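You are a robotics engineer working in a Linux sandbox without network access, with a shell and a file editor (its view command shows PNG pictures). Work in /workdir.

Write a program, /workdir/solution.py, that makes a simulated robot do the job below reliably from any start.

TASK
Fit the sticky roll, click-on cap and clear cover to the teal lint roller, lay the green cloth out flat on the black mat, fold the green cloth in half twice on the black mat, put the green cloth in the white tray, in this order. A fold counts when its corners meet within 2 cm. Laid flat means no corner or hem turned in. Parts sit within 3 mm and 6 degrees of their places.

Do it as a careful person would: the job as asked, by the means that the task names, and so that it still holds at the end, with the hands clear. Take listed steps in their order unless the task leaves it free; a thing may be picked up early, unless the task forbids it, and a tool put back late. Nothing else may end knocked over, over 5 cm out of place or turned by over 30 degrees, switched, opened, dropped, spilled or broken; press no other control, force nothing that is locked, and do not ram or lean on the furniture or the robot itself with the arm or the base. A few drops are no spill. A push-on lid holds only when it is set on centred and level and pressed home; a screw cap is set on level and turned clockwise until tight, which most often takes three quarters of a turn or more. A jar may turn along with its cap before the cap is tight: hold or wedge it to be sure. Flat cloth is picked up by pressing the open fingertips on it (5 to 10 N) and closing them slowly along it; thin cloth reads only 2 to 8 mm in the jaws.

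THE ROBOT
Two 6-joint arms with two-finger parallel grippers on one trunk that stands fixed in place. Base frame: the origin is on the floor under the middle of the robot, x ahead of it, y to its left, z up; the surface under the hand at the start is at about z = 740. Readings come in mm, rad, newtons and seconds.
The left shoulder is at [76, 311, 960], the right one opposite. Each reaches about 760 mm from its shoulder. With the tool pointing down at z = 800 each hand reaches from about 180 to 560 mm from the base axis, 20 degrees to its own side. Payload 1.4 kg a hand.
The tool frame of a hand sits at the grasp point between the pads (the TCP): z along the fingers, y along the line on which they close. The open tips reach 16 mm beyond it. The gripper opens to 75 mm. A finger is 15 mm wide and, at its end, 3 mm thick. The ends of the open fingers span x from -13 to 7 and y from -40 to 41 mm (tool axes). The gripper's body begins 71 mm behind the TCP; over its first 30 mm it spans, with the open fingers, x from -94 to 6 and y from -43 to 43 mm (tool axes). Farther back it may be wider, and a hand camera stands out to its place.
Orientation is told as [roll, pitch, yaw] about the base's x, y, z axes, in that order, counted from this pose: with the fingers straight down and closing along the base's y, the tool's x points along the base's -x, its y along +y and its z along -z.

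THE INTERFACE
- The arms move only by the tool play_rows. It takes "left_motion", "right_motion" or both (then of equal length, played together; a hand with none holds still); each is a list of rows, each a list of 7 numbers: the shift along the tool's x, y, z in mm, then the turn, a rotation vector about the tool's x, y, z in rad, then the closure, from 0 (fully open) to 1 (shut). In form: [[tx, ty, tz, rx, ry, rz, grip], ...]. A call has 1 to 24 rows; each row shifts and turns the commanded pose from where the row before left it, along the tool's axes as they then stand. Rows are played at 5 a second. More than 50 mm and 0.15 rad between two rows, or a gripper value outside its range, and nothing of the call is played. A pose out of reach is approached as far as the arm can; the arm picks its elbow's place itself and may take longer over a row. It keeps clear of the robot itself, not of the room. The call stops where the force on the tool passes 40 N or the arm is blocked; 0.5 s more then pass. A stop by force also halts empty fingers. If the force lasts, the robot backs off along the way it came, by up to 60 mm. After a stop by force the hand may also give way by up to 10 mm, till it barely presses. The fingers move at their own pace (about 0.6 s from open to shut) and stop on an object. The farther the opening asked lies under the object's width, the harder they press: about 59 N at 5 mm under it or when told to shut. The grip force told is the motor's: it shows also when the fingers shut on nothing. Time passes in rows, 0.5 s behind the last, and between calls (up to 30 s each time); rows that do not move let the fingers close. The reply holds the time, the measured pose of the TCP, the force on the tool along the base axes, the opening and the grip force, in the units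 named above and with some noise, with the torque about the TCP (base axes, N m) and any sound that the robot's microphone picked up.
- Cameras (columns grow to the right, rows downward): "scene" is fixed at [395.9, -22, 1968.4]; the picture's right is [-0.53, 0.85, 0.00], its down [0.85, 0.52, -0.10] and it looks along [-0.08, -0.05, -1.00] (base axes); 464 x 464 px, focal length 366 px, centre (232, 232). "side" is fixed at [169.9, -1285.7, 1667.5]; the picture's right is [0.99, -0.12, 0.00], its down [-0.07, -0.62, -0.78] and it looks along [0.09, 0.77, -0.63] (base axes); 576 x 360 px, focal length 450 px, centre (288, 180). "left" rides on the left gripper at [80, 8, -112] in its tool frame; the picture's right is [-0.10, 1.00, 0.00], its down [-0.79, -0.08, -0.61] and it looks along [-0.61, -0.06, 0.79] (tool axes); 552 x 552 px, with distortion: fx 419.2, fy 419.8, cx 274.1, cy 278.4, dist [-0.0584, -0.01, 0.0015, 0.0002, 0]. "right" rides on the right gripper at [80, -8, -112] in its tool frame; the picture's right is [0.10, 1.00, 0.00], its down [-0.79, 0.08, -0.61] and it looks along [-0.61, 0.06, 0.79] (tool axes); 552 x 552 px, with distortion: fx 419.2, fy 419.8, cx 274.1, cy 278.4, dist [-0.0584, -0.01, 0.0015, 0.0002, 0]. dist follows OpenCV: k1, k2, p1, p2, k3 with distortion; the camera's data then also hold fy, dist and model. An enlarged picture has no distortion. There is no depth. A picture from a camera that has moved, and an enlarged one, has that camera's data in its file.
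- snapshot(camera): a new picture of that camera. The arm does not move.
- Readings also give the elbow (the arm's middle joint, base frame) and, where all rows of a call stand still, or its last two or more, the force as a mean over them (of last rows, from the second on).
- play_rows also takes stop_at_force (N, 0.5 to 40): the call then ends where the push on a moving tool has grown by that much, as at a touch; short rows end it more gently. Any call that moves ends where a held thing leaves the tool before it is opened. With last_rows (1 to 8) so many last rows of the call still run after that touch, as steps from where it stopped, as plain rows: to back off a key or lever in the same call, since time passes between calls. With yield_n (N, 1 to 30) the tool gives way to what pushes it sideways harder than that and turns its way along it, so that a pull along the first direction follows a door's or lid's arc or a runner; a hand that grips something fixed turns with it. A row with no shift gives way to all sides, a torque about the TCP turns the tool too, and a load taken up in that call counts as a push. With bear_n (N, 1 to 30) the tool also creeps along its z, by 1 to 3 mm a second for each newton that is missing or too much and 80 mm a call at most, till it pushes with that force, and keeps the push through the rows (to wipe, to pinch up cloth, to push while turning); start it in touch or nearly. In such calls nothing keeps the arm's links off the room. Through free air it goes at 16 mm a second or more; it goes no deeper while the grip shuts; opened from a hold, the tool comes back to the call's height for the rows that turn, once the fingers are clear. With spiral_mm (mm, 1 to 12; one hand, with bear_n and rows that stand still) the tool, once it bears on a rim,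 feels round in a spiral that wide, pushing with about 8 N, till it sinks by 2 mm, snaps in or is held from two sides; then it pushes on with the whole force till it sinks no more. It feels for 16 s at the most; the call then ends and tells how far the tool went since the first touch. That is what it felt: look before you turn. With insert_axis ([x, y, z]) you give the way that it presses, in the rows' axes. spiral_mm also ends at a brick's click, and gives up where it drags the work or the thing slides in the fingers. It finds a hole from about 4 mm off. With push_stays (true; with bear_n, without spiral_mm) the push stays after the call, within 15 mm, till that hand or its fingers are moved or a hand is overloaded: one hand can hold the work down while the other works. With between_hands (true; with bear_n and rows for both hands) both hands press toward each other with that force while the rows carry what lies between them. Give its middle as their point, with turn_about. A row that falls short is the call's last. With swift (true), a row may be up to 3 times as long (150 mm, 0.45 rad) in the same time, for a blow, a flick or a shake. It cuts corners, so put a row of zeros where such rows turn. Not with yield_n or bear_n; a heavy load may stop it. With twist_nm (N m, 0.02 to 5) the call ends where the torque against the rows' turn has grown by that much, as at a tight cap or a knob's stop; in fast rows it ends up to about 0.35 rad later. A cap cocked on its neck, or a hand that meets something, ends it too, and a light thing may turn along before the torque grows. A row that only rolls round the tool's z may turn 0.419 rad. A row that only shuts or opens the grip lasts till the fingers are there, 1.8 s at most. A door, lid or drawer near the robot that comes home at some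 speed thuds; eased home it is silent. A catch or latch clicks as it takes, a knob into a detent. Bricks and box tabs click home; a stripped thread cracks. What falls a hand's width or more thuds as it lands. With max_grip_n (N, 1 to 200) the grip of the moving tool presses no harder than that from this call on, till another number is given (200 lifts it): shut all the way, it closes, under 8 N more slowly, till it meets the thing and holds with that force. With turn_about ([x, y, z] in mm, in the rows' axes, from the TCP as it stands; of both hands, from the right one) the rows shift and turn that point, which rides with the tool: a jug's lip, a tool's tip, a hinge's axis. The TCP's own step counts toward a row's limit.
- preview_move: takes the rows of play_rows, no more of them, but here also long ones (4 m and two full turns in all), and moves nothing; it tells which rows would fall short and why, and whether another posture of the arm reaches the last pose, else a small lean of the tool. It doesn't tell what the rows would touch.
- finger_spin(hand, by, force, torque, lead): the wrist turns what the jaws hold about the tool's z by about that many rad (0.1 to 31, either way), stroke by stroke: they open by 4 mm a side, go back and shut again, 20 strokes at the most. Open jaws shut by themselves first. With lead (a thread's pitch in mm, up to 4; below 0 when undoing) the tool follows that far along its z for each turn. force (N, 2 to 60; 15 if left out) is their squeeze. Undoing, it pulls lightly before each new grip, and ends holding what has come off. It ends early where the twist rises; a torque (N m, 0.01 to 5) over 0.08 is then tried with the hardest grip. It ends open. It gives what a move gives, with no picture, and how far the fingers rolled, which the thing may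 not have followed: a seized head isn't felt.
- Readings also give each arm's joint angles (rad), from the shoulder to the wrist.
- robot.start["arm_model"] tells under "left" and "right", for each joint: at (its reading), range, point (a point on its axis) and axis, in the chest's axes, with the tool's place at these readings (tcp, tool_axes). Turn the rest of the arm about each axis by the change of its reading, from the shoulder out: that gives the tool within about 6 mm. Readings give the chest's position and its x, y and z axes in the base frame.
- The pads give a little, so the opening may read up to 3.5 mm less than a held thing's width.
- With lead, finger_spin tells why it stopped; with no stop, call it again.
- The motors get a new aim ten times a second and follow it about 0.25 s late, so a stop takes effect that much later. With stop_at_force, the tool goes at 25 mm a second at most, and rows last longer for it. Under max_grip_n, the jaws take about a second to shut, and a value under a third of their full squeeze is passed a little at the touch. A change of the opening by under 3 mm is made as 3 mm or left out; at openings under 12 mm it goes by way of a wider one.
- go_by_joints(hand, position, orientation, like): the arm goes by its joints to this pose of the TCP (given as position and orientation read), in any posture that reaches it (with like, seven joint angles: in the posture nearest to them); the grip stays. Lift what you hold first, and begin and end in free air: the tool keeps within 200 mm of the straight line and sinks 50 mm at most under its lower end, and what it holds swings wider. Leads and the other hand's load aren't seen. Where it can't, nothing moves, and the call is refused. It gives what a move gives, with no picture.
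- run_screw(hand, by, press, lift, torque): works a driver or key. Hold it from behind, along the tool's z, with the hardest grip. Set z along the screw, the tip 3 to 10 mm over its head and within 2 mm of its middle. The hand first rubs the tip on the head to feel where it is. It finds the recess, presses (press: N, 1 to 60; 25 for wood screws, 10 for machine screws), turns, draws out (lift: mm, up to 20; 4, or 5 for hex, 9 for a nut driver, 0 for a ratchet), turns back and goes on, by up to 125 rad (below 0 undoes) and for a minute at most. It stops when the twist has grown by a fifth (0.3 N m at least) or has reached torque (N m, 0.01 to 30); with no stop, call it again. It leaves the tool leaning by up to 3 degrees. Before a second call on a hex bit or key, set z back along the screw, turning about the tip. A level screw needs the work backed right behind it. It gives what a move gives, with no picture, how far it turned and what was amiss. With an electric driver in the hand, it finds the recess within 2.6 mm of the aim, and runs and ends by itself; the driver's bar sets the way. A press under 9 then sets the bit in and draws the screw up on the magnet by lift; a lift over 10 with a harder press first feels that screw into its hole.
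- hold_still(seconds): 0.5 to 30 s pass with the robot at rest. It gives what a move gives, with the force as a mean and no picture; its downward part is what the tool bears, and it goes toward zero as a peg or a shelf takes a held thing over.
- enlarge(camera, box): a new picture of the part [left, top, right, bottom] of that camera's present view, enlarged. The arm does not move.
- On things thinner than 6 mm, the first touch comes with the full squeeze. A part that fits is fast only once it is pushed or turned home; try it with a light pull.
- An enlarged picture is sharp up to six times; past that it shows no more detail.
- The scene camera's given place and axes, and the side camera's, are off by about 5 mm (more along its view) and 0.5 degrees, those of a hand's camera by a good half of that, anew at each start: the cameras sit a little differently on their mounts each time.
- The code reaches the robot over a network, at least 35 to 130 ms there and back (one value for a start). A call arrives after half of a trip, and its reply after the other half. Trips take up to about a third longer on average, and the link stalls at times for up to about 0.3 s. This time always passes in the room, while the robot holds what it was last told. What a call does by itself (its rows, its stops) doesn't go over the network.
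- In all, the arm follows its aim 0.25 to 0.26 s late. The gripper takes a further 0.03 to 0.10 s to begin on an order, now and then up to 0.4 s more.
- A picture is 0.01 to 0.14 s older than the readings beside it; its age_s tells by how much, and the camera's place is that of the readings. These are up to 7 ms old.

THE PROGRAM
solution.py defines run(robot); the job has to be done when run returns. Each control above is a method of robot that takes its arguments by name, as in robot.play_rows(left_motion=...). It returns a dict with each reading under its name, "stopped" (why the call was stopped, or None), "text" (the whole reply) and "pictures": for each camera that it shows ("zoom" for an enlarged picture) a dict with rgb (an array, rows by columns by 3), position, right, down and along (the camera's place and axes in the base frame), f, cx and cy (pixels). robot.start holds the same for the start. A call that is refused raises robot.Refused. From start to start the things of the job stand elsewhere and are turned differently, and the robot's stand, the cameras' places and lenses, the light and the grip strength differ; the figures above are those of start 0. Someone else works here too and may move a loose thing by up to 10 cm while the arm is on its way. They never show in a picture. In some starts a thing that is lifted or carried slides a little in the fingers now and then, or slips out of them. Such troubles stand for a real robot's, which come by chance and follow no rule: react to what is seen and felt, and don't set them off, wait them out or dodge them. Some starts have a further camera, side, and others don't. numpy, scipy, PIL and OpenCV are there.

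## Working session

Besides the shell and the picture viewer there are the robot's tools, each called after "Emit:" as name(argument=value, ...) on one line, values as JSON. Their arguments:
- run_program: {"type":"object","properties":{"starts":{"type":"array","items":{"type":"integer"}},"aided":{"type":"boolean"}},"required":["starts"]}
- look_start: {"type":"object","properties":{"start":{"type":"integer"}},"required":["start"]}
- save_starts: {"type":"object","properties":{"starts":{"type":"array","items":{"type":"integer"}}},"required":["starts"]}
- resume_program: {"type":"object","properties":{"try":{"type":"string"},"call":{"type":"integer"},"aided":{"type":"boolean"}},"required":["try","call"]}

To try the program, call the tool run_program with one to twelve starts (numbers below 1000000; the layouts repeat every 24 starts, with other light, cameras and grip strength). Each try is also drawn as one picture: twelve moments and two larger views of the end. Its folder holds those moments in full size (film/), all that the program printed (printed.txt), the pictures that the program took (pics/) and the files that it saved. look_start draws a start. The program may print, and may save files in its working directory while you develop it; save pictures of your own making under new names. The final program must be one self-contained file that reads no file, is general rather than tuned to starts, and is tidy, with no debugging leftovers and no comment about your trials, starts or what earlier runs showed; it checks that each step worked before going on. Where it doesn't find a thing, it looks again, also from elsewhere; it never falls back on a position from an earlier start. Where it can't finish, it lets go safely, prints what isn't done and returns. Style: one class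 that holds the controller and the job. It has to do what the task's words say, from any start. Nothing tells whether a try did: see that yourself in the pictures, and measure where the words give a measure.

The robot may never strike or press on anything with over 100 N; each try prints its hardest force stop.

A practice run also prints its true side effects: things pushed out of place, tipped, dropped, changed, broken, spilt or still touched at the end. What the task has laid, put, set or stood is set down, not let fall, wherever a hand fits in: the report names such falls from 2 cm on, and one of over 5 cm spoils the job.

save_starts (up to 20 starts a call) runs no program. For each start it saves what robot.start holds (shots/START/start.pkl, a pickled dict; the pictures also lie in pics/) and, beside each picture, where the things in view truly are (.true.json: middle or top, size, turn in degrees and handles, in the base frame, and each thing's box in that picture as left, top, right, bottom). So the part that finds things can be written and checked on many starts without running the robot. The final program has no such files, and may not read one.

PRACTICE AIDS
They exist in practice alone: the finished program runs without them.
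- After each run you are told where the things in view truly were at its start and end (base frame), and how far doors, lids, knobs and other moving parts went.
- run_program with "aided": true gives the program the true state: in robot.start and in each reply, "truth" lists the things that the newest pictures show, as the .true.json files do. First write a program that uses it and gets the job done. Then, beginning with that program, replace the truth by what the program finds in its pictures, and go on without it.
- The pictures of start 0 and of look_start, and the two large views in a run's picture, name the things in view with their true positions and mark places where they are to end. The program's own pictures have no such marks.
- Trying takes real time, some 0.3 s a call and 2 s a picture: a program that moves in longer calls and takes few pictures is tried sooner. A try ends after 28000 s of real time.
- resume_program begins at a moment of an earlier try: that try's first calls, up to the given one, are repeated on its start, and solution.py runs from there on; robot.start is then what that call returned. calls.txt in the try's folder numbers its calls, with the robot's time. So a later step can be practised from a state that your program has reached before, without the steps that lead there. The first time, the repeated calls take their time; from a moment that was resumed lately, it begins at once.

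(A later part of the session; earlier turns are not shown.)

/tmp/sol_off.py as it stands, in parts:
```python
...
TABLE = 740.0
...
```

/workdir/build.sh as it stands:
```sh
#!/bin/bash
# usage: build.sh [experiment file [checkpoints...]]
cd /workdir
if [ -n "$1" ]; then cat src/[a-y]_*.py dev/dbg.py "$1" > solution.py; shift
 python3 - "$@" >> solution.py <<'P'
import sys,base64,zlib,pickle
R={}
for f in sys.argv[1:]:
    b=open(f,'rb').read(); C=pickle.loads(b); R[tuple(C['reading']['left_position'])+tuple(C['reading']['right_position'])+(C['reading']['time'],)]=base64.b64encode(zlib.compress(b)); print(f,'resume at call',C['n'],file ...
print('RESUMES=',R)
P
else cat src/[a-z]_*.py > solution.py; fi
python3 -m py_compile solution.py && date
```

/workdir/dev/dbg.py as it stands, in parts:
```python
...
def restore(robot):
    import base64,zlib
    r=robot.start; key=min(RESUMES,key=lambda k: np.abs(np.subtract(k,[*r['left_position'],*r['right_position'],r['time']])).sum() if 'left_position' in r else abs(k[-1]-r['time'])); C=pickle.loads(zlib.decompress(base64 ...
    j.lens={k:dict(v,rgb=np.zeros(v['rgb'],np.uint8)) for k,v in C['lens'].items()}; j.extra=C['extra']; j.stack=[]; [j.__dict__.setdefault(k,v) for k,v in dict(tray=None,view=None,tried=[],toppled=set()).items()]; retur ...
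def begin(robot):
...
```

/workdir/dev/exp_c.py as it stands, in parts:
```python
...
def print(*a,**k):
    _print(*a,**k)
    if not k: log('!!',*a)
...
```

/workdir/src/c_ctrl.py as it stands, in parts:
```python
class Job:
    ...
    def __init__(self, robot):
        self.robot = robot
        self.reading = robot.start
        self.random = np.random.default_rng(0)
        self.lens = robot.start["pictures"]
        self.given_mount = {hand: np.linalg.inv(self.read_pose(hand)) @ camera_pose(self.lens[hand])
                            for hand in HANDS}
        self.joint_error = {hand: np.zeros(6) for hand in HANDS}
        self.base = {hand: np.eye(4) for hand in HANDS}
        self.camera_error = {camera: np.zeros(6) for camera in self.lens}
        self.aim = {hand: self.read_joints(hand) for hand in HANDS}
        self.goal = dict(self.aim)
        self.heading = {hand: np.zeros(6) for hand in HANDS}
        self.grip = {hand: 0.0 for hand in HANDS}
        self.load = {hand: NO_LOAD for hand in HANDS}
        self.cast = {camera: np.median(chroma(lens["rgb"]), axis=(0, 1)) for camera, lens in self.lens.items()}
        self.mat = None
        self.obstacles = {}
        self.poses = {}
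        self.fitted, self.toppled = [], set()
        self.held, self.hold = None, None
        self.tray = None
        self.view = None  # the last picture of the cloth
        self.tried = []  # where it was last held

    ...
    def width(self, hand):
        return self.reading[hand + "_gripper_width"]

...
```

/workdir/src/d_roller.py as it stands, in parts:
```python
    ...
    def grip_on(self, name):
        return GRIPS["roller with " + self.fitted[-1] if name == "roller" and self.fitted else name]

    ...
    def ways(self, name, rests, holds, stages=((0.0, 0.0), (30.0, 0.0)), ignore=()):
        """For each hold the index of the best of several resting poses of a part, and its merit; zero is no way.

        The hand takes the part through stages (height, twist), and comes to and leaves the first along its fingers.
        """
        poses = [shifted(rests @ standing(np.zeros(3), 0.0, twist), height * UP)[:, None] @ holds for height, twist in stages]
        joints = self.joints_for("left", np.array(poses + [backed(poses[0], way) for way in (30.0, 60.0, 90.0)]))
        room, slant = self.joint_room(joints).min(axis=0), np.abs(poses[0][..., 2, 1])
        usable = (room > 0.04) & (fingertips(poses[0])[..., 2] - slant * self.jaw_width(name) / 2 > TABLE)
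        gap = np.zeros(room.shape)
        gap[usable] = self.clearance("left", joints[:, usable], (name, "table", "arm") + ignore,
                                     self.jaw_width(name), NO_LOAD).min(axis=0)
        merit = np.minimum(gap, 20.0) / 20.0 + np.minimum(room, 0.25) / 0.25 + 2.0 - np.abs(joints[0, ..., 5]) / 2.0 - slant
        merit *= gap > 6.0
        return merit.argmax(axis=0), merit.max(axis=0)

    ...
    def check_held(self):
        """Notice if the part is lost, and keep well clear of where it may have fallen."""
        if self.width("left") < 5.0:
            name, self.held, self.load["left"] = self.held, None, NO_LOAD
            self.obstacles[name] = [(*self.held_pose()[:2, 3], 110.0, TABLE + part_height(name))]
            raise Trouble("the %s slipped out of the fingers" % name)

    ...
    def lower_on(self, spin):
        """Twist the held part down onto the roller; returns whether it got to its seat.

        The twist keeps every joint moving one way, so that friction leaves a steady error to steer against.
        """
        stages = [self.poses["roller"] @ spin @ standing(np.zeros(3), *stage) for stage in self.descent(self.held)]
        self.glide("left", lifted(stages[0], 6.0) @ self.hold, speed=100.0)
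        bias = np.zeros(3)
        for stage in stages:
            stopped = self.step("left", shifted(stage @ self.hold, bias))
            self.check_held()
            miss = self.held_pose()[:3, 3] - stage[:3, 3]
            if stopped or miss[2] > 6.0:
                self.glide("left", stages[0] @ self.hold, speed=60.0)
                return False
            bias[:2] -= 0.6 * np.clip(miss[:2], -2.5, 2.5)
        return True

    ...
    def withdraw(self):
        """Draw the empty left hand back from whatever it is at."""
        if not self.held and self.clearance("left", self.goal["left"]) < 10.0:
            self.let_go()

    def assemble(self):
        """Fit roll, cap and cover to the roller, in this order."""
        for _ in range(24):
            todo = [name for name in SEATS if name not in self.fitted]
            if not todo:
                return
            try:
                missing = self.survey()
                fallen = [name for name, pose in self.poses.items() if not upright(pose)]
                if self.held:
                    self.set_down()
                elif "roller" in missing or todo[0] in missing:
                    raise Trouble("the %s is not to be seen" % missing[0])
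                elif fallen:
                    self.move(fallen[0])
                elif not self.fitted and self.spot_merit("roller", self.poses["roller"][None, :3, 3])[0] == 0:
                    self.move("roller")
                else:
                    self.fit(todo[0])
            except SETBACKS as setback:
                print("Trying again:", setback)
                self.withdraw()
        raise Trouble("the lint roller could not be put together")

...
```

```bash
cd /workdir && f(){ grep -v 'push\|inspect\|withdraw\|survey m\|checkpoint\| False$\|measure left roller.*tip 0\|lower_on True\|height ' | sed 's/array//g' | cut -c1-200; }; for s in 1 4 13 6 2 11; do echo == $s; cat runs/051_start$s/log.txt | f | sed 's/set down.*/set down/' | head -32; done
```

```text
== 1
#67 t=116 r=129 took roller 33.3 hold u,y,v [ -0.6   0.  147.2] tilt 64.4 roll 0.0
#74 t=131 r=146 set down
#77 t=138 r=153 measure left cap [592, 293, 745] tip 180 0.93 err [ 1.1 -0.2] true tilt 0
#83 t=147 r=161 took cap 41.2 hold u,y,v [ 6.8  0.  -3.6] tilt 135.1 roll 0.0
#89 t=158 r=174 set down
#93 t=167 r=183 measure left cap [437, 88, 760] tip 90 rel -91 0.86 err [-1.2  0.3] true tilt 90
  #97 play_rows t=175.8: stopped in row 4 (left hand): the held thing left the tool; the commanded pose is now the measured one
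#98 t=177 r=191 took cap 16.5 hold u,y,v [-7.8  0.  13. ] tilt 54.9 roll 0.0
setup trouble the cap slipped out of the fingers
SETUP DONE
Traceback (most recent call last):
  File "solution.py", line 2258, in run
    try: j=begin(robot); f(j)
                         ~^^^
  File "solution.py", line 2308, in run
  File "solution.py", line 2218, in dump
    def dump(name,x): pickle.dump(x,open(name+'.pkl','wb'))
                      ~~~~~~~~~~~^^^^^^^^^^^^^^^^^^^^^^^^^^
AttributeError: Can't get local object 'run.<locals>.<lambda>'

== 4
#61 t=103 r=121 measure left roll [494, 252, 789] tip 0 0.88 err [-0.1 -0.5] true tilt 0
#65 t=110 r=128 took roll 46.4 hold u,y,v [-0.3  0.  65.3] tilt 65.1 roll 0.0
#72 t=126 r=148 set down
#76 t=133 r=156 measure left cover [698, 204, 800] tip 0 0.78 err [2.2 0. ] true tilt 0
#80 t=140 r=163 took cover 52.8 hold u,y,v [-1.   0.  84.9] tilt 69.9 roll 0.0
setup trouble there is no room to set the cover down
SETUP DONE
Traceback (most recent call last):
  File "solution.py", line 2258, in run
    try: j=begin(robot); f(j)
                         ~^^^
  File "solution.py", line 2308, in run
  File "solution.py", line 2218, in dump
    def dump(name,x): pickle.dump(x,open(name+'.pkl','wb'))
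                      ~~~~~~~~~~~^^^^^^^^^^^^^^^^^^^^^^^^^^
AttributeError: Can't get local object 'run.<locals>.<lambda>'

== 13
#66 t=115 r=130 took roller 33.0 hold u,y,v [ -1.1   0.  146.4] tilt 59.4 roll 0.0
setup trouble there is no room to set the roller down
setup trouble the cap is out of reach
SETUP DONE
Traceback (most recent call last):
  File "solution.py", line 2258, in run
    try: j=begin(robot); f(j)
                         ~^^^
  File "solution.py", line 2308, in run
  File "solution.py", line 2218, in dump
    def dump(name,x): pickle.dump(x,open(name+'.pkl','wb'))
                      ~~~~~~~~~~~^^^^^^^^^^^^^^^^^^^^^^^^^^
AttributeError: Can't get local object 'run.<locals>.<lambda>'

== 6
#67 t=116 r=132 took roller 33.1 hold u,y,v [ -0.3   0.  148.5] tilt 64.7 roll 0.0
#74 t=131 r=149 set down
#78 t=140 r=158 measure left cap [485, 442, 746] tip 180 0.93 err [0.2 0.4] true tilt 0
#85 t=150 r=166 took cap 41.0 hold u,y,v [ 6.5  0.  -2.8] tilt 135.4 roll 0.0
#91 t=163 r=180 set down
#95 t=172 r=189 measure left cap [458, 124, 761] tip 90 rel 93 0.89 err [1.1 0.4] true tilt 90
#99 t=179 r=195 took cap 41.0 hold u,y,v [-9.4  0.   8.6] tilt 69.9 roll 0.0
#105 t=190 r=208 set down
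SETUP DONE
#107 t=194 r=212  find scene roller ('[374, 545, 766] tip 96 rel 164', 'err [-0.2  0.9] true tilt 95')
#111 t=200 r=220  find left cap ('[454, 125, 746] tip 180', 'err [0.1 0.3] true tilt 180')
#114 t=206 r=227 measure left roller [375, 545, 765] tip 95 rel 164 0.88 err [0.6 0.8] true tilt 95
#118 t=212 r=234 took roller 33.1 hold u,y,v [ -2.1   0.  151.7] tilt 65.2 roll 0.0
#124 t=224 r=250 set down
#132 t=236 r=262  find left cap ('[455, 125, 746] tip 180', 'err [0.3 0.6] true tilt 180')
#135 t=241 r=267 measure left cap [454, 125, 746] tip 180 0.93 err [-0.3  0.6] true tilt 180
#140 t=249 r=273 took cap 41.0 hold u,y,v [ 8.5  0.  -2.6] tilt 135.2 roll 0.0
#146 t=261 r=284 set down
#149 t=268 r=289  find scene cap ('[453, 123, 761] tip 90 rel 92', 'err [-0.5  0.7] true tilt 90')
#156 t=277 r=298 measure left cap [453, 124, 762] tip 90 rel 91 1.0 err [0.1 1.3] true tilt 90
#163 t=287 r=305 took cap 41.0 hold u,y,v [-12.1   0.   12.2] tilt 70.0 roll 0.0
#169 t=298 r=317 set down
#180 t=312 r=333 measure left roll [539, 341, 790] tip 0 0.85 err [0.  0.9] true tilt 0
#184 t=319 r=339 took roll 46.4 hold u,y,v [-1.5  0.  69.9] tilt 30.1 roll 0.0
#223 t=360 r=393 measure left cap [455, 129, 747] tip 0 1.0 err [-0.  1.] true tilt 0
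#230 t=370 r=402 took cap 41.0 hold u,y,v [-6.7  0.  16.9] tilt 24.8 roll 0.0
  #247 play_rows t=389.9: heard: snap
#260 t=405 r=441 measure left cover [600, 254, 800] tip 0 0.78 err [-0.1  1.2] true tilt 0
#266 t=413 r=449 took cover 54.0 hold u,y,v [-0.7  0.  87.6] tilt 30.3 roll 0.0
!! assembled
== 2
no way roll
#61 t=105 r=110 measure left cover [519, 310, 800] tip 0 0.77 err [-0.1  0.5] true tilt 0
#65 t=112 r=116 took cover 53.0 hold u,y,v [ 0.   0.  87.8] tilt 65.2 roll 0.0
#72 t=130 r=137 set down
SETUP DONE
#75 t=137 r=145  find scene cover ('[381, 30, 768] tip 90 rel -110', 'err [0.1 0.5] true tilt 90')
#79 t=149 r=154 measure left cover [380, 30, 769] tip 90 rel -110 0.85 err [-0.7  0.4] true tilt 90
#83 t=155 r=160 took cover 53.0 hold u,y,v [ 0.4  0.  84.3] tilt 59.8 roll 0.0
#89 t=168 r=174 set down
#99 t=187 r=191 took roller 33.1 hold u,y,v [ -1.8   0.  148.4] tilt 29.9 roll 0.0
#105 t=198 r=204 set down
#110 t=208 r=213 measure left roll [599, 221, 789] tip 0 0.94 err [0.3 0.5] true tilt 0
#115 t=216 r=219 took roll 45.9 hold u,y,v [-2.3  0.  69. ] tilt 24.6 roll 0.0
#148 t=257 r=264 measure left cap [688, 176, 746] tip 0 1.0 err [1.3 0.5] true tilt 0
#155 t=267 r=272 took cap 41.2 hold u,y,v [-8.7  0.  15.4] tilt 40.0 roll 0.0
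  #172 play_rows t=285.9: heard: snap
#181 t=302 r=308 measure left cover [381, 9, 801] tip 0 0.82 err [-0.6  1.2] true tilt 0
#186 t=309 r=316 took cover 53.0 hold u,y,v [-1.3  0.  88. ] tilt 29.8 roll 0.0
      [ -1.   -0.3 205.5] [3.1 2.6 0.3]
      [ -0.5  -0.9 202.6] [2.9 2.1 1.8]
      [ -1.2  -2.  200. ] [0.5 1.  0.5]
      [  0.4  -1.2 195.5] [-0.9 -0.5 -1.2]
      [  1.1   0.7 193.3] [ 0.9  2.1 -0.3]
      [ -0.5  -0.  188.4] [ 0.2 -0.4 -0.3]
      [ -0.1  -1.  186.2] [1.9 1.9 0.2]
      [  0.8  -0.3 182.4] [3.4 2.4 1.4]
      [ -0.2   0.6 179.6] [2.7 2.2 0. ]
      [ -0.2   0.7 175.2] [1.7 0.9 0.4]
      [  0.7   0.4 173.6] [-0.4 -0.1  0.8]
      [  1.8   0.7 172.1] [2.3 2.  1.2]
      [  1.8   0.5 166.6] [2.5 1.3 0.7]
      [  1.8   0.5 149.4] [2.4 1.3 1.2]
== 11
  #60 play_rows t=106.1: left hand out of reach, approached as far as the arm can: row 17 (row 17: the arm would meet the robot's body; short by 8.0 mm and 0.035 rad)
setup trouble the left arm was stopped on its way: out of reach
#64 t=113 r=126 measure left cover [667, 252, 798] tip 0 0.84 err [ 6.5 -0.4] true tilt 0
#68 t=120 r=131 took cover 53.0 hold u,y,v [-0.4  0.  85.6] tilt 65.0 roll 0.0
#75 t=136 r=154 set down
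SETUP DONE
#79 t=144 r=164  find scene cover ('[359, -41, 768] tip 90 rel -113', 'err [0.5 0.7] true tilt 90')
#83 t=158 r=173 measure left cover [359, -41, 770] tip 90 rel -113 0.94 err [0.6 0.6] true tilt 90
#87 t=165 r=180 took cover 53.0 hold u,y,v [ 1.8  0.  80.9] tilt 70.0 roll 0.0
#93 t=177 r=197 set down
#102 t=195 r=212 took roller 33.0 hold u,y,v [ -1.4   0.  147.1] tilt 29.8 roll 0.0
#108 t=208 r=227 set down
#113 t=216 r=236 measure left roll [372, 159, 790] tip 0 0.8 err [ 0.3 -0.6] true tilt 0
#117 t=223 r=244 took roll 45.9 hold u,y,v [-0.6  0.  67.6] tilt 24.8 roll 0.0
#150 t=264 r=296 measure left cap [561, 197, 745] tip 0 1.0 err [ 1.1 -0.7] true tilt 0
#154 t=272 r=302 took cap 40.5 hold u,y,v [-1.  0. 19.] tilt 25.5 roll 0.0
  #170 play_rows t=290.6: heard: snap
#179 t=305 r=334 measure left cover [384, -11, 800] tip 0 0.73 err [-1.8  1.9] true tilt 0
#183 t=312 r=340 took cover 53.7 hold u,y,v [-2.1  0.  86.6] tilt 30.1 roll 0.0
  #184 play_rows t=315.8: heard: thud | stopped in row 15 (left hand): the held thing left the tool; the commanded pose is now the measured one
!! Looking at the roller: the cover slipped out of the fingers
!! Trying again: the cover is not on the roller
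#196 t=336 r=364 measure left cover [483, 194, 799] tip 0 0.79 err [-0.3  0.6] true tilt 0
#201 t=344 r=372 took cover 54.1 hold u,y,v [-2.3  0.  86.2] tilt 29.5 roll 0.0
!! assembled
```

```bash
cd /workdir && sed -n '/149.4\]/,+9p' runs/051_start2/log.txt | cut -c1-200; grep -n -i 'stop\|force' runs/043_start107/calls.txt | head; grep -n 'stopped\|leant' runs/04[4-9]*/log.txt runs/05*/log.txt | grep -v 047_start7 | cut -c1-260; cat runs/043_start107/printed.txt; sed -n 1,3p runs/043_start107/calls.txt
```

```text
      [  1.8   0.5 149.4] [2.4 1.3 1.2]
      [  1.    0.8 132.5] [3.3 1.4 0. ]
      [  2.1  -0.3 116. ] [-0.1 -0.1  0.5]
#207 t=334 r=357 lower_on False
#209 t=336 r=361 inspect hold u,y,v [-3.5  0.3 94.4] tilt 27.7 roll -0.0
#209 t=336 r=361 measure left roller [436, 509, 832] tip 0 0.91 err [-0.9  0.4] true tilt 0
#228 t=353 r=387 lower_on True
#230 t=356 r=390  push 5.0 [-1.4 -0.9 72.8] [-1.6 -1.1  7.2] 53.8
#235 t=362 r=397 measure left roller [432, 507, 832] tip 0 0.58 err [-0.6 -0.1] true tilt 0
#235 t=362 r=397 height cover -0.2200606297712966 [425.0, 510.0, 874.0] [425.0, 511.0, 832.0]
runs/044_start0/log.txt:18:  #120 play_rows t=220.7: stopped in row 9 (left hand): the force on the tool passed its limit at 40 N (the readings are from after the stop); the commanded pose is now the measured one
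runs/044_start0/log.txt:19:trouble cap the left arm was stopped on its way: stopped in row 9 (left hand): the force on the tool passed its limit at 40 N (the readings are from after the stop); the commanded pose is now the measured one
runs/047_start2/log.txt:6:  #67 play_rows t=121.9: stopped in row 19 (left hand): the held thing left the tool; the commanded pose is now the measured one
runs/051_start1/log.txt:13:  #97 play_rows t=175.8: stopped in row 4 (left hand): the held thing left the tool; the commanded pose is now the measured one
runs/051_start11/log.txt:5:setup trouble the left arm was stopped on its way: out of reach
runs/051_start11/log.txt:48:  #184 play_rows t=315.8: heard: thud | stopped in row 15 (left hand): the held thing left the tool; the commanded pose is now the measured one
The job is done.
1 0.9 s go_by_joints
2 1.7 s go_by_joints
3 6.1 s play_rows
```

```bash
cd /workdir && grep -n go_by runs/043_start107/calls.txt; n=$(grep go_by runs/043_start107/calls.txt | sed -n 3p | cut -d' ' -f1); sed -n "$((n-9)),$((n+6))p" runs/043_start107/calls.txt | tr '\n' ';'; echo; ls runs/043_start107/pics | tr '\n' ' ' | cut -c1-1500 | sed 's/[0-9]*_[a-z]*.json//g'; echo; sed -n 12,20p runs/044_start0/log.txt | cut -c1-250; sed -n 112,122p runs/044_start0/calls.txt | tr '\n' ';'
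```

```text
1:1 0.9 s go_by_joints
2:2 1.7 s go_by_joints
252:252 407.5 s go_by_joints
253:253 408.3 s go_by_joints
243 394.1 s enlarge;244 394.3 s enlarge;245 395.3 s play_rows;246 398.6 s play_rows;247 402.1 s play_rows;248 403.4 s play_rows;249 404.8 s play_rows;250 405.8 s play_rows;251 406.7 s play_rows;252 407.5 s go_by_joints;253 408.3 s go_by_joints;254 412.4 s play_rows;255 412.4 s enlarge;256 412.5 s enlarge;257 414.5 s play_rows;258 415.3 s play_rows;
 000_left.png  000_right.png  000_scene.png  000_side.png  005_zoom.png  006_zoom.png  007_zoom.png  010_zoom.png  012_zoom.png  014_zoom.png  017_zoom.png  019_zoom.png  021_zoom.png  024_zoom.png  027_zoom.png  029_zoom.png  032_zoom.png  034_zoom.png  036_zoom.png  040_zoom.png  043_zoom.png  045_zoom.png  047_zoom.png  050_zoom.png  052_zoom.png  055_zoom.png  057_zoom.png  060_zoom.png  062_zoom.png  064_zoom.png  067_zoom.png  069_zoom.png  074_zoom.png  081_zoom.png  089_zoom.png  093_zoom.png  101_zoom.png  130_zoom.png  132_zoom.png  136_zoom.png  143_zoom.png  164_zoom.png  166_zoom.png  170_zoom.png  176_zoom.png  194_zoom.png  221_zoom.png  224_zoom.png  225_zoom.png  240_zoom.png  241_zoom.png  260_zoom.png  261_zoom.png  280_zoom.png  281_zoom.png 293_zoom.js

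DROP roll 110.0 from [535, 356, 935] (15, 22) to [536, 343, 790] tilt 0 moved 13 radial 478 [('roller', 0), ('roll', 0), ('cap', 0), ('cover', 0)]
#96 t=176 r=202 measure scene cover [474.9 184.3 739.9] 0.57 [0.5 0.6]
#99 t=181 r=206 measure left cover [473.3 184.4 739.5] 0.79 [-1.1  0.7]
#104 t=189 r=211 took cover 53.6 hold u,y,v [-2.7  0.  86.1] tilt 24.5 roll 0.0
  #105 play_rows t=197.2: heard: thud
DROP cover 110.0 from [470, 386, 941] (13, 17) to [459, 371, 800] tilt 0 moved 18 radial 406 [('roller', 0), ('roll', 0), ('cap', 0), ('cover', 0)]
  #120 play_rows t=220.7: stopped in row 9 (left hand): the force on the tool passed its limit at 40 N (the readings are from after the stop); the commanded pose is now the measured one
trouble cap the left arm was stopped on its way: stopped in row 9 (left hand): the force on the tool passed its limit at 40 N (the readings are from after the stop); the commanded pose is now the measured one
#121 t=222 r=240 withdraw
112 207.6 s enlarge;113 207.7 s enlarge;114 207.8 s enlarge;115 211.5 s play_rows;116 211.6 s enlarge;117 215.5 s play_rows;118 215.6 s enlarge;119 216.8 s play_rows;120 220.7 s play_rows;121 221.5 s go_by_joints;122 224.0 s play_rows;
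```

```bash
cd /workdir && python3 - <<'P'
s=open('src/d_roller.py').read()
s=s.replace('''            if stopped or miss[2] > 6.0:''','''            if stopped or miss[2] > (6.0 if stage[2, 3] > TABLE + 160.0 else 11.0):''')
s=s.replace('''        if self.width("left") < 5.0:
            name, self.held''','''        if self.width("left") < 0.6 * self.grip_on(self.held)[0]:
            name, self.held''')
s=s.replace('''        merit *= gap > 6.0
''','''        merit *= (gap > 6.0) * self.random.uniform(max(0.4, 1.0 - 0.1 * self.setbacks), 1.0, merit.shape)
''')
s=s.replace('''                print("Trying again:", setback)
                self.withdraw()''','''                print("Trying again:", setback)
                self.setbacks += 1
                self.withdraw()''')
open('src/d_roller.py','w').write(s)
s=open('src/c_ctrl.py').read()
s=s.replace("        self.held, self.hold = None, None\n","        self.held, self.hold = None, None\n        self.setbacks = 0  # the more there were, the more the ways to hold a part are varied\n")
open('src/c_ctrl.py','w').write(s)
P
sed -i 's/toppled=set())/toppled=set(),setbacks=0)/' dev/dbg.py
cat > solution.py <<'P'
def run(robot):
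    print(robot.start['text'][:900])
    robot.snapshot(camera='left'); robot.snapshot(camera='scene')
    try: robot.snapshot(camera='side')
    except Exception: pass
P
```

```text
(no output)
```

Emit:
resume_program(try="044_start0", call=120)

```text
start 0: the program ran to its end; ended at 221 s after 3 calls; force stops 1, the hardest at 40 N; side effects: none; picture: runs/052_start0/film.png
truly, at the start (base frame, mm): teal lint roller middle [488.0, 79.0, 832.0], turned -100.0 degrees; sticky roll middle [644.0, 99.0, 790.0], turned -118.0 degrees; clear cover middle [478.0, 184.0, 800.0], turned -87.0 degrees; click-on cap middle [652.0, 204.0, 746.0], turned 73.0 degrees; green cloth middle [329.0, 167.0, 762.0], its own corners [[237.0, 199.0, 747.0], [329.0, 122.0, 741.0], [275.0, 91.0, 776.0], [427.0, 289.0, 746.0]], 23% lying open; black mat top [475.0, -205.0, 740.0], turned -90.0 degrees; cloth tray top [385.0, -585.0, 744.0], turned -90.0 degrees
truly, at the end (base frame, mm): teal lint roller middle [449.0, 494.0, 832.0], turned -46.0 degrees; sticky roll middle [539.0, 344.0, 790.0], turned -96.0 degrees; clear cover middle [462.0, 371.0, 800.0], turned -53.0 degrees; click-on cap middle [652.0, 204.0, 746.0], turned 73.0 degrees; green cloth middle [329.0, 167.0, 762.0], its own corners [[237.0, 199.0, 747.0], [329.0, 122.0, 741.0], [275.0, 91.0, 776.0], [427.0, 289.0, 746.0]], 23% lying open; black mat top [475.0, -205.0, 740.0], turned -90.0 degrees; cloth tray top [385.0, -585.0, 744.0], turned -90.0 degrees; white tray middle [385.0, -585.0, 752.0], turned -90.0 degrees
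time: 220.7
left_position: [322.2, 645.6, 1042.1]
left_orientation: [0.07, -0.735, 0.965]
left_force: [1.3, 0.9, -0.7]
left_moment: [0.03, 0.0, -0.01]
left_gripper_width: 68.0
left_grip_force: 0.1
left_joint angles: [-0.88, 0.136, 0.0, 1.562, 0.714, 1.696, 0.063]
left_elbow: [95.8, 342.9, 1222.0]
right_position: [100.2, -579.5, 1050.5]
right_orientation: [-0.023, -0.523, -1.293]
right_force: [1.4, -0.3, 1.0]
right_moment: [-0.04, -0.02, 0.02]
right_gripper_width: 74.9
right_grip_force: 0.1
right_joint angles: [-1.438, -0.243, 0.0, 1.796, 1.068, 1.522, -0.126]
right_elbow: [53.9, -257.1, 1216.2]
left joints allow a turn about the tool's z of: [2.094, -1.92]
chest position: [0.1, -0.2, 960.1]
chest axes: [[1.0, 0.0, 0.0], [0.0, 1.0, 0.0], [0.0, 0.0, 1.0]]
stops so far: 1, the hardest at 40 N
stopped in row 9 (left hand): the force on the tool passed its limit at 40 N (the readings are from
```

```bash
cd /workdir && ls src dev && ./build.sh && wc -l solution.py && python3 -c "import ast;ast.parse(open('solution.py').read())" && timeout 500 python3 dev/ksim.py plain 2>&1 | tail -30
```

```text
dev:
acts.py
bak1
brief.sh
cache
cal1.py
cal2.py
cal3.py
cal4.py
cal5.py
cal6.npy
cal6.py
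cal7.py
chro.py
cl_view.py
clk.py
clkit.py
const.py
dbg.py
det.pkl
det.py
det2.py
det3.py
dry.py
e1.py
e10.py
e2.py
e3.py
e4.py
e5.py
e6.py
e7.py
e8.py
e9.py
exp_a.py
exp_asm1.py
exp_c.py
exp_cal.py
exp_cal2.py
exp_cl1.py
exp_cl2.py
exp_data.py
exp_id.py
exp_trim.py
exp_zone.py
fallen.py
fdata.py
feat.py
final_v1.py
fing.py
fit1.py
folds.py
hem.py
hem2.py
id.py
kin.py
ksim.py
lag.py
m0.png
m1.png
mkset.py
mont.py
o1.py
o2.py
off.py
old_e_cloth.py
ov.py
pol.py
seq.py
set.pkl
stow.py
sv.py
t.png
t1.png
tile.py
tr.py
tr_asm.py
tr_cl.py
u.py
x.py

src:
a_head.py
b_parts.py
b_shape.py
c_ctrl.py
d_roller.py
e_cloth.py
y_job.py
z_run.py
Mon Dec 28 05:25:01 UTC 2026
2206 solution.py
OK   0 | take roller 30, put 0, take roll 35, FIT, take cap 30, FIT, take cover 30, FIT | [] rows 381 cpu 1 route 0.6 over 8
OK   1 | take roller 30, put 0, take roll 25, FIT, take cap 25, FIT, take cover 60, put 0, take cover 30, FIT | [] rows 451 cpu 1 route 0.1 over 25
OK   2 | take roller 30, put 0, take roll 25, FIT, take cap 40, FIT, take cover 30, FIT | [] rows 360 cpu 1 route 0.2 over 53
OK   3 | take roller 30, put 0, take roll 35, FIT, take cap 25, FIT, take cover 30, FIT | [] rows 368 cpu 1 route 0.1 over 25
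OK   4 | take roller 30, put 0, take roll 25, FIT, take cap 30, FIT, take cover 50, FIT | [] rows 376 cpu 1 route 0.6 over 13
OK   5 | take roller 30, put 0, take roll 30, FIT, take cap 25, FIT, take cover 30, FIT | [] rows 362 cpu 0 route 0.1 over 3
OK   6 | take roller 30, put 0, take roll 30, FIT, take cap 25, FIT, take cover 30, FIT | [] rows 349 cpu 1 route 0.4 over 61
OK   7 | take roller 30, put 0, take roll 45, FIT, take cap 25, FIT, take cover 30, FIT | [] rows 379 cpu 1 route 0.3 over 35
OK   8 | take roll 35, FIT, take cap 35, FIT, take cover 35, FIT | [] rows 274 cpu 0 route 0.1 over 0
OK   9 | take roller 45, put 0, take roll 25, FIT, take cap 40, FIT, take cover 30, FIT | [] rows 363 cpu 0 route 0.0 over 13
OK   10 | take roller 55, put 0, take roll 25, FIT, take cap 25, FIT, take cover 30, FIT | [] rows 360 cpu 0 route 0.1 over 14
OK   11 | take roller 30, put 0, take roll 25, FIT, take cap 35, FIT, take cover 35, FIT | [] rows 369 cpu 0 route 0.1 over 0
OK   12 | take roller 40, put 0, take roll 25, FIT, take cap 25, FIT, take cover 30, FIT | [] rows 362 cpu 1 route 0.3 over 44
OK   13 | take roller 30, put 0, take roll 25, FIT, take cap 25, FIT, take cover 30, FIT | [] rows 355 cpu 1 route 0.3 over 67
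OK   14 | take roll 70, put 0, take roll 30, FIT, take cap 25, FIT, take cover 35, FIT | [] rows 399 cpu 1 route 0.6 over 113
OK   23 | take roller 30, put 0, take roll 25, FIT, take cap 25, FIT, take cover 60, put 0, take cover 30, FIT | [] rows 460 cpu 1 route 0.2 over 48
```

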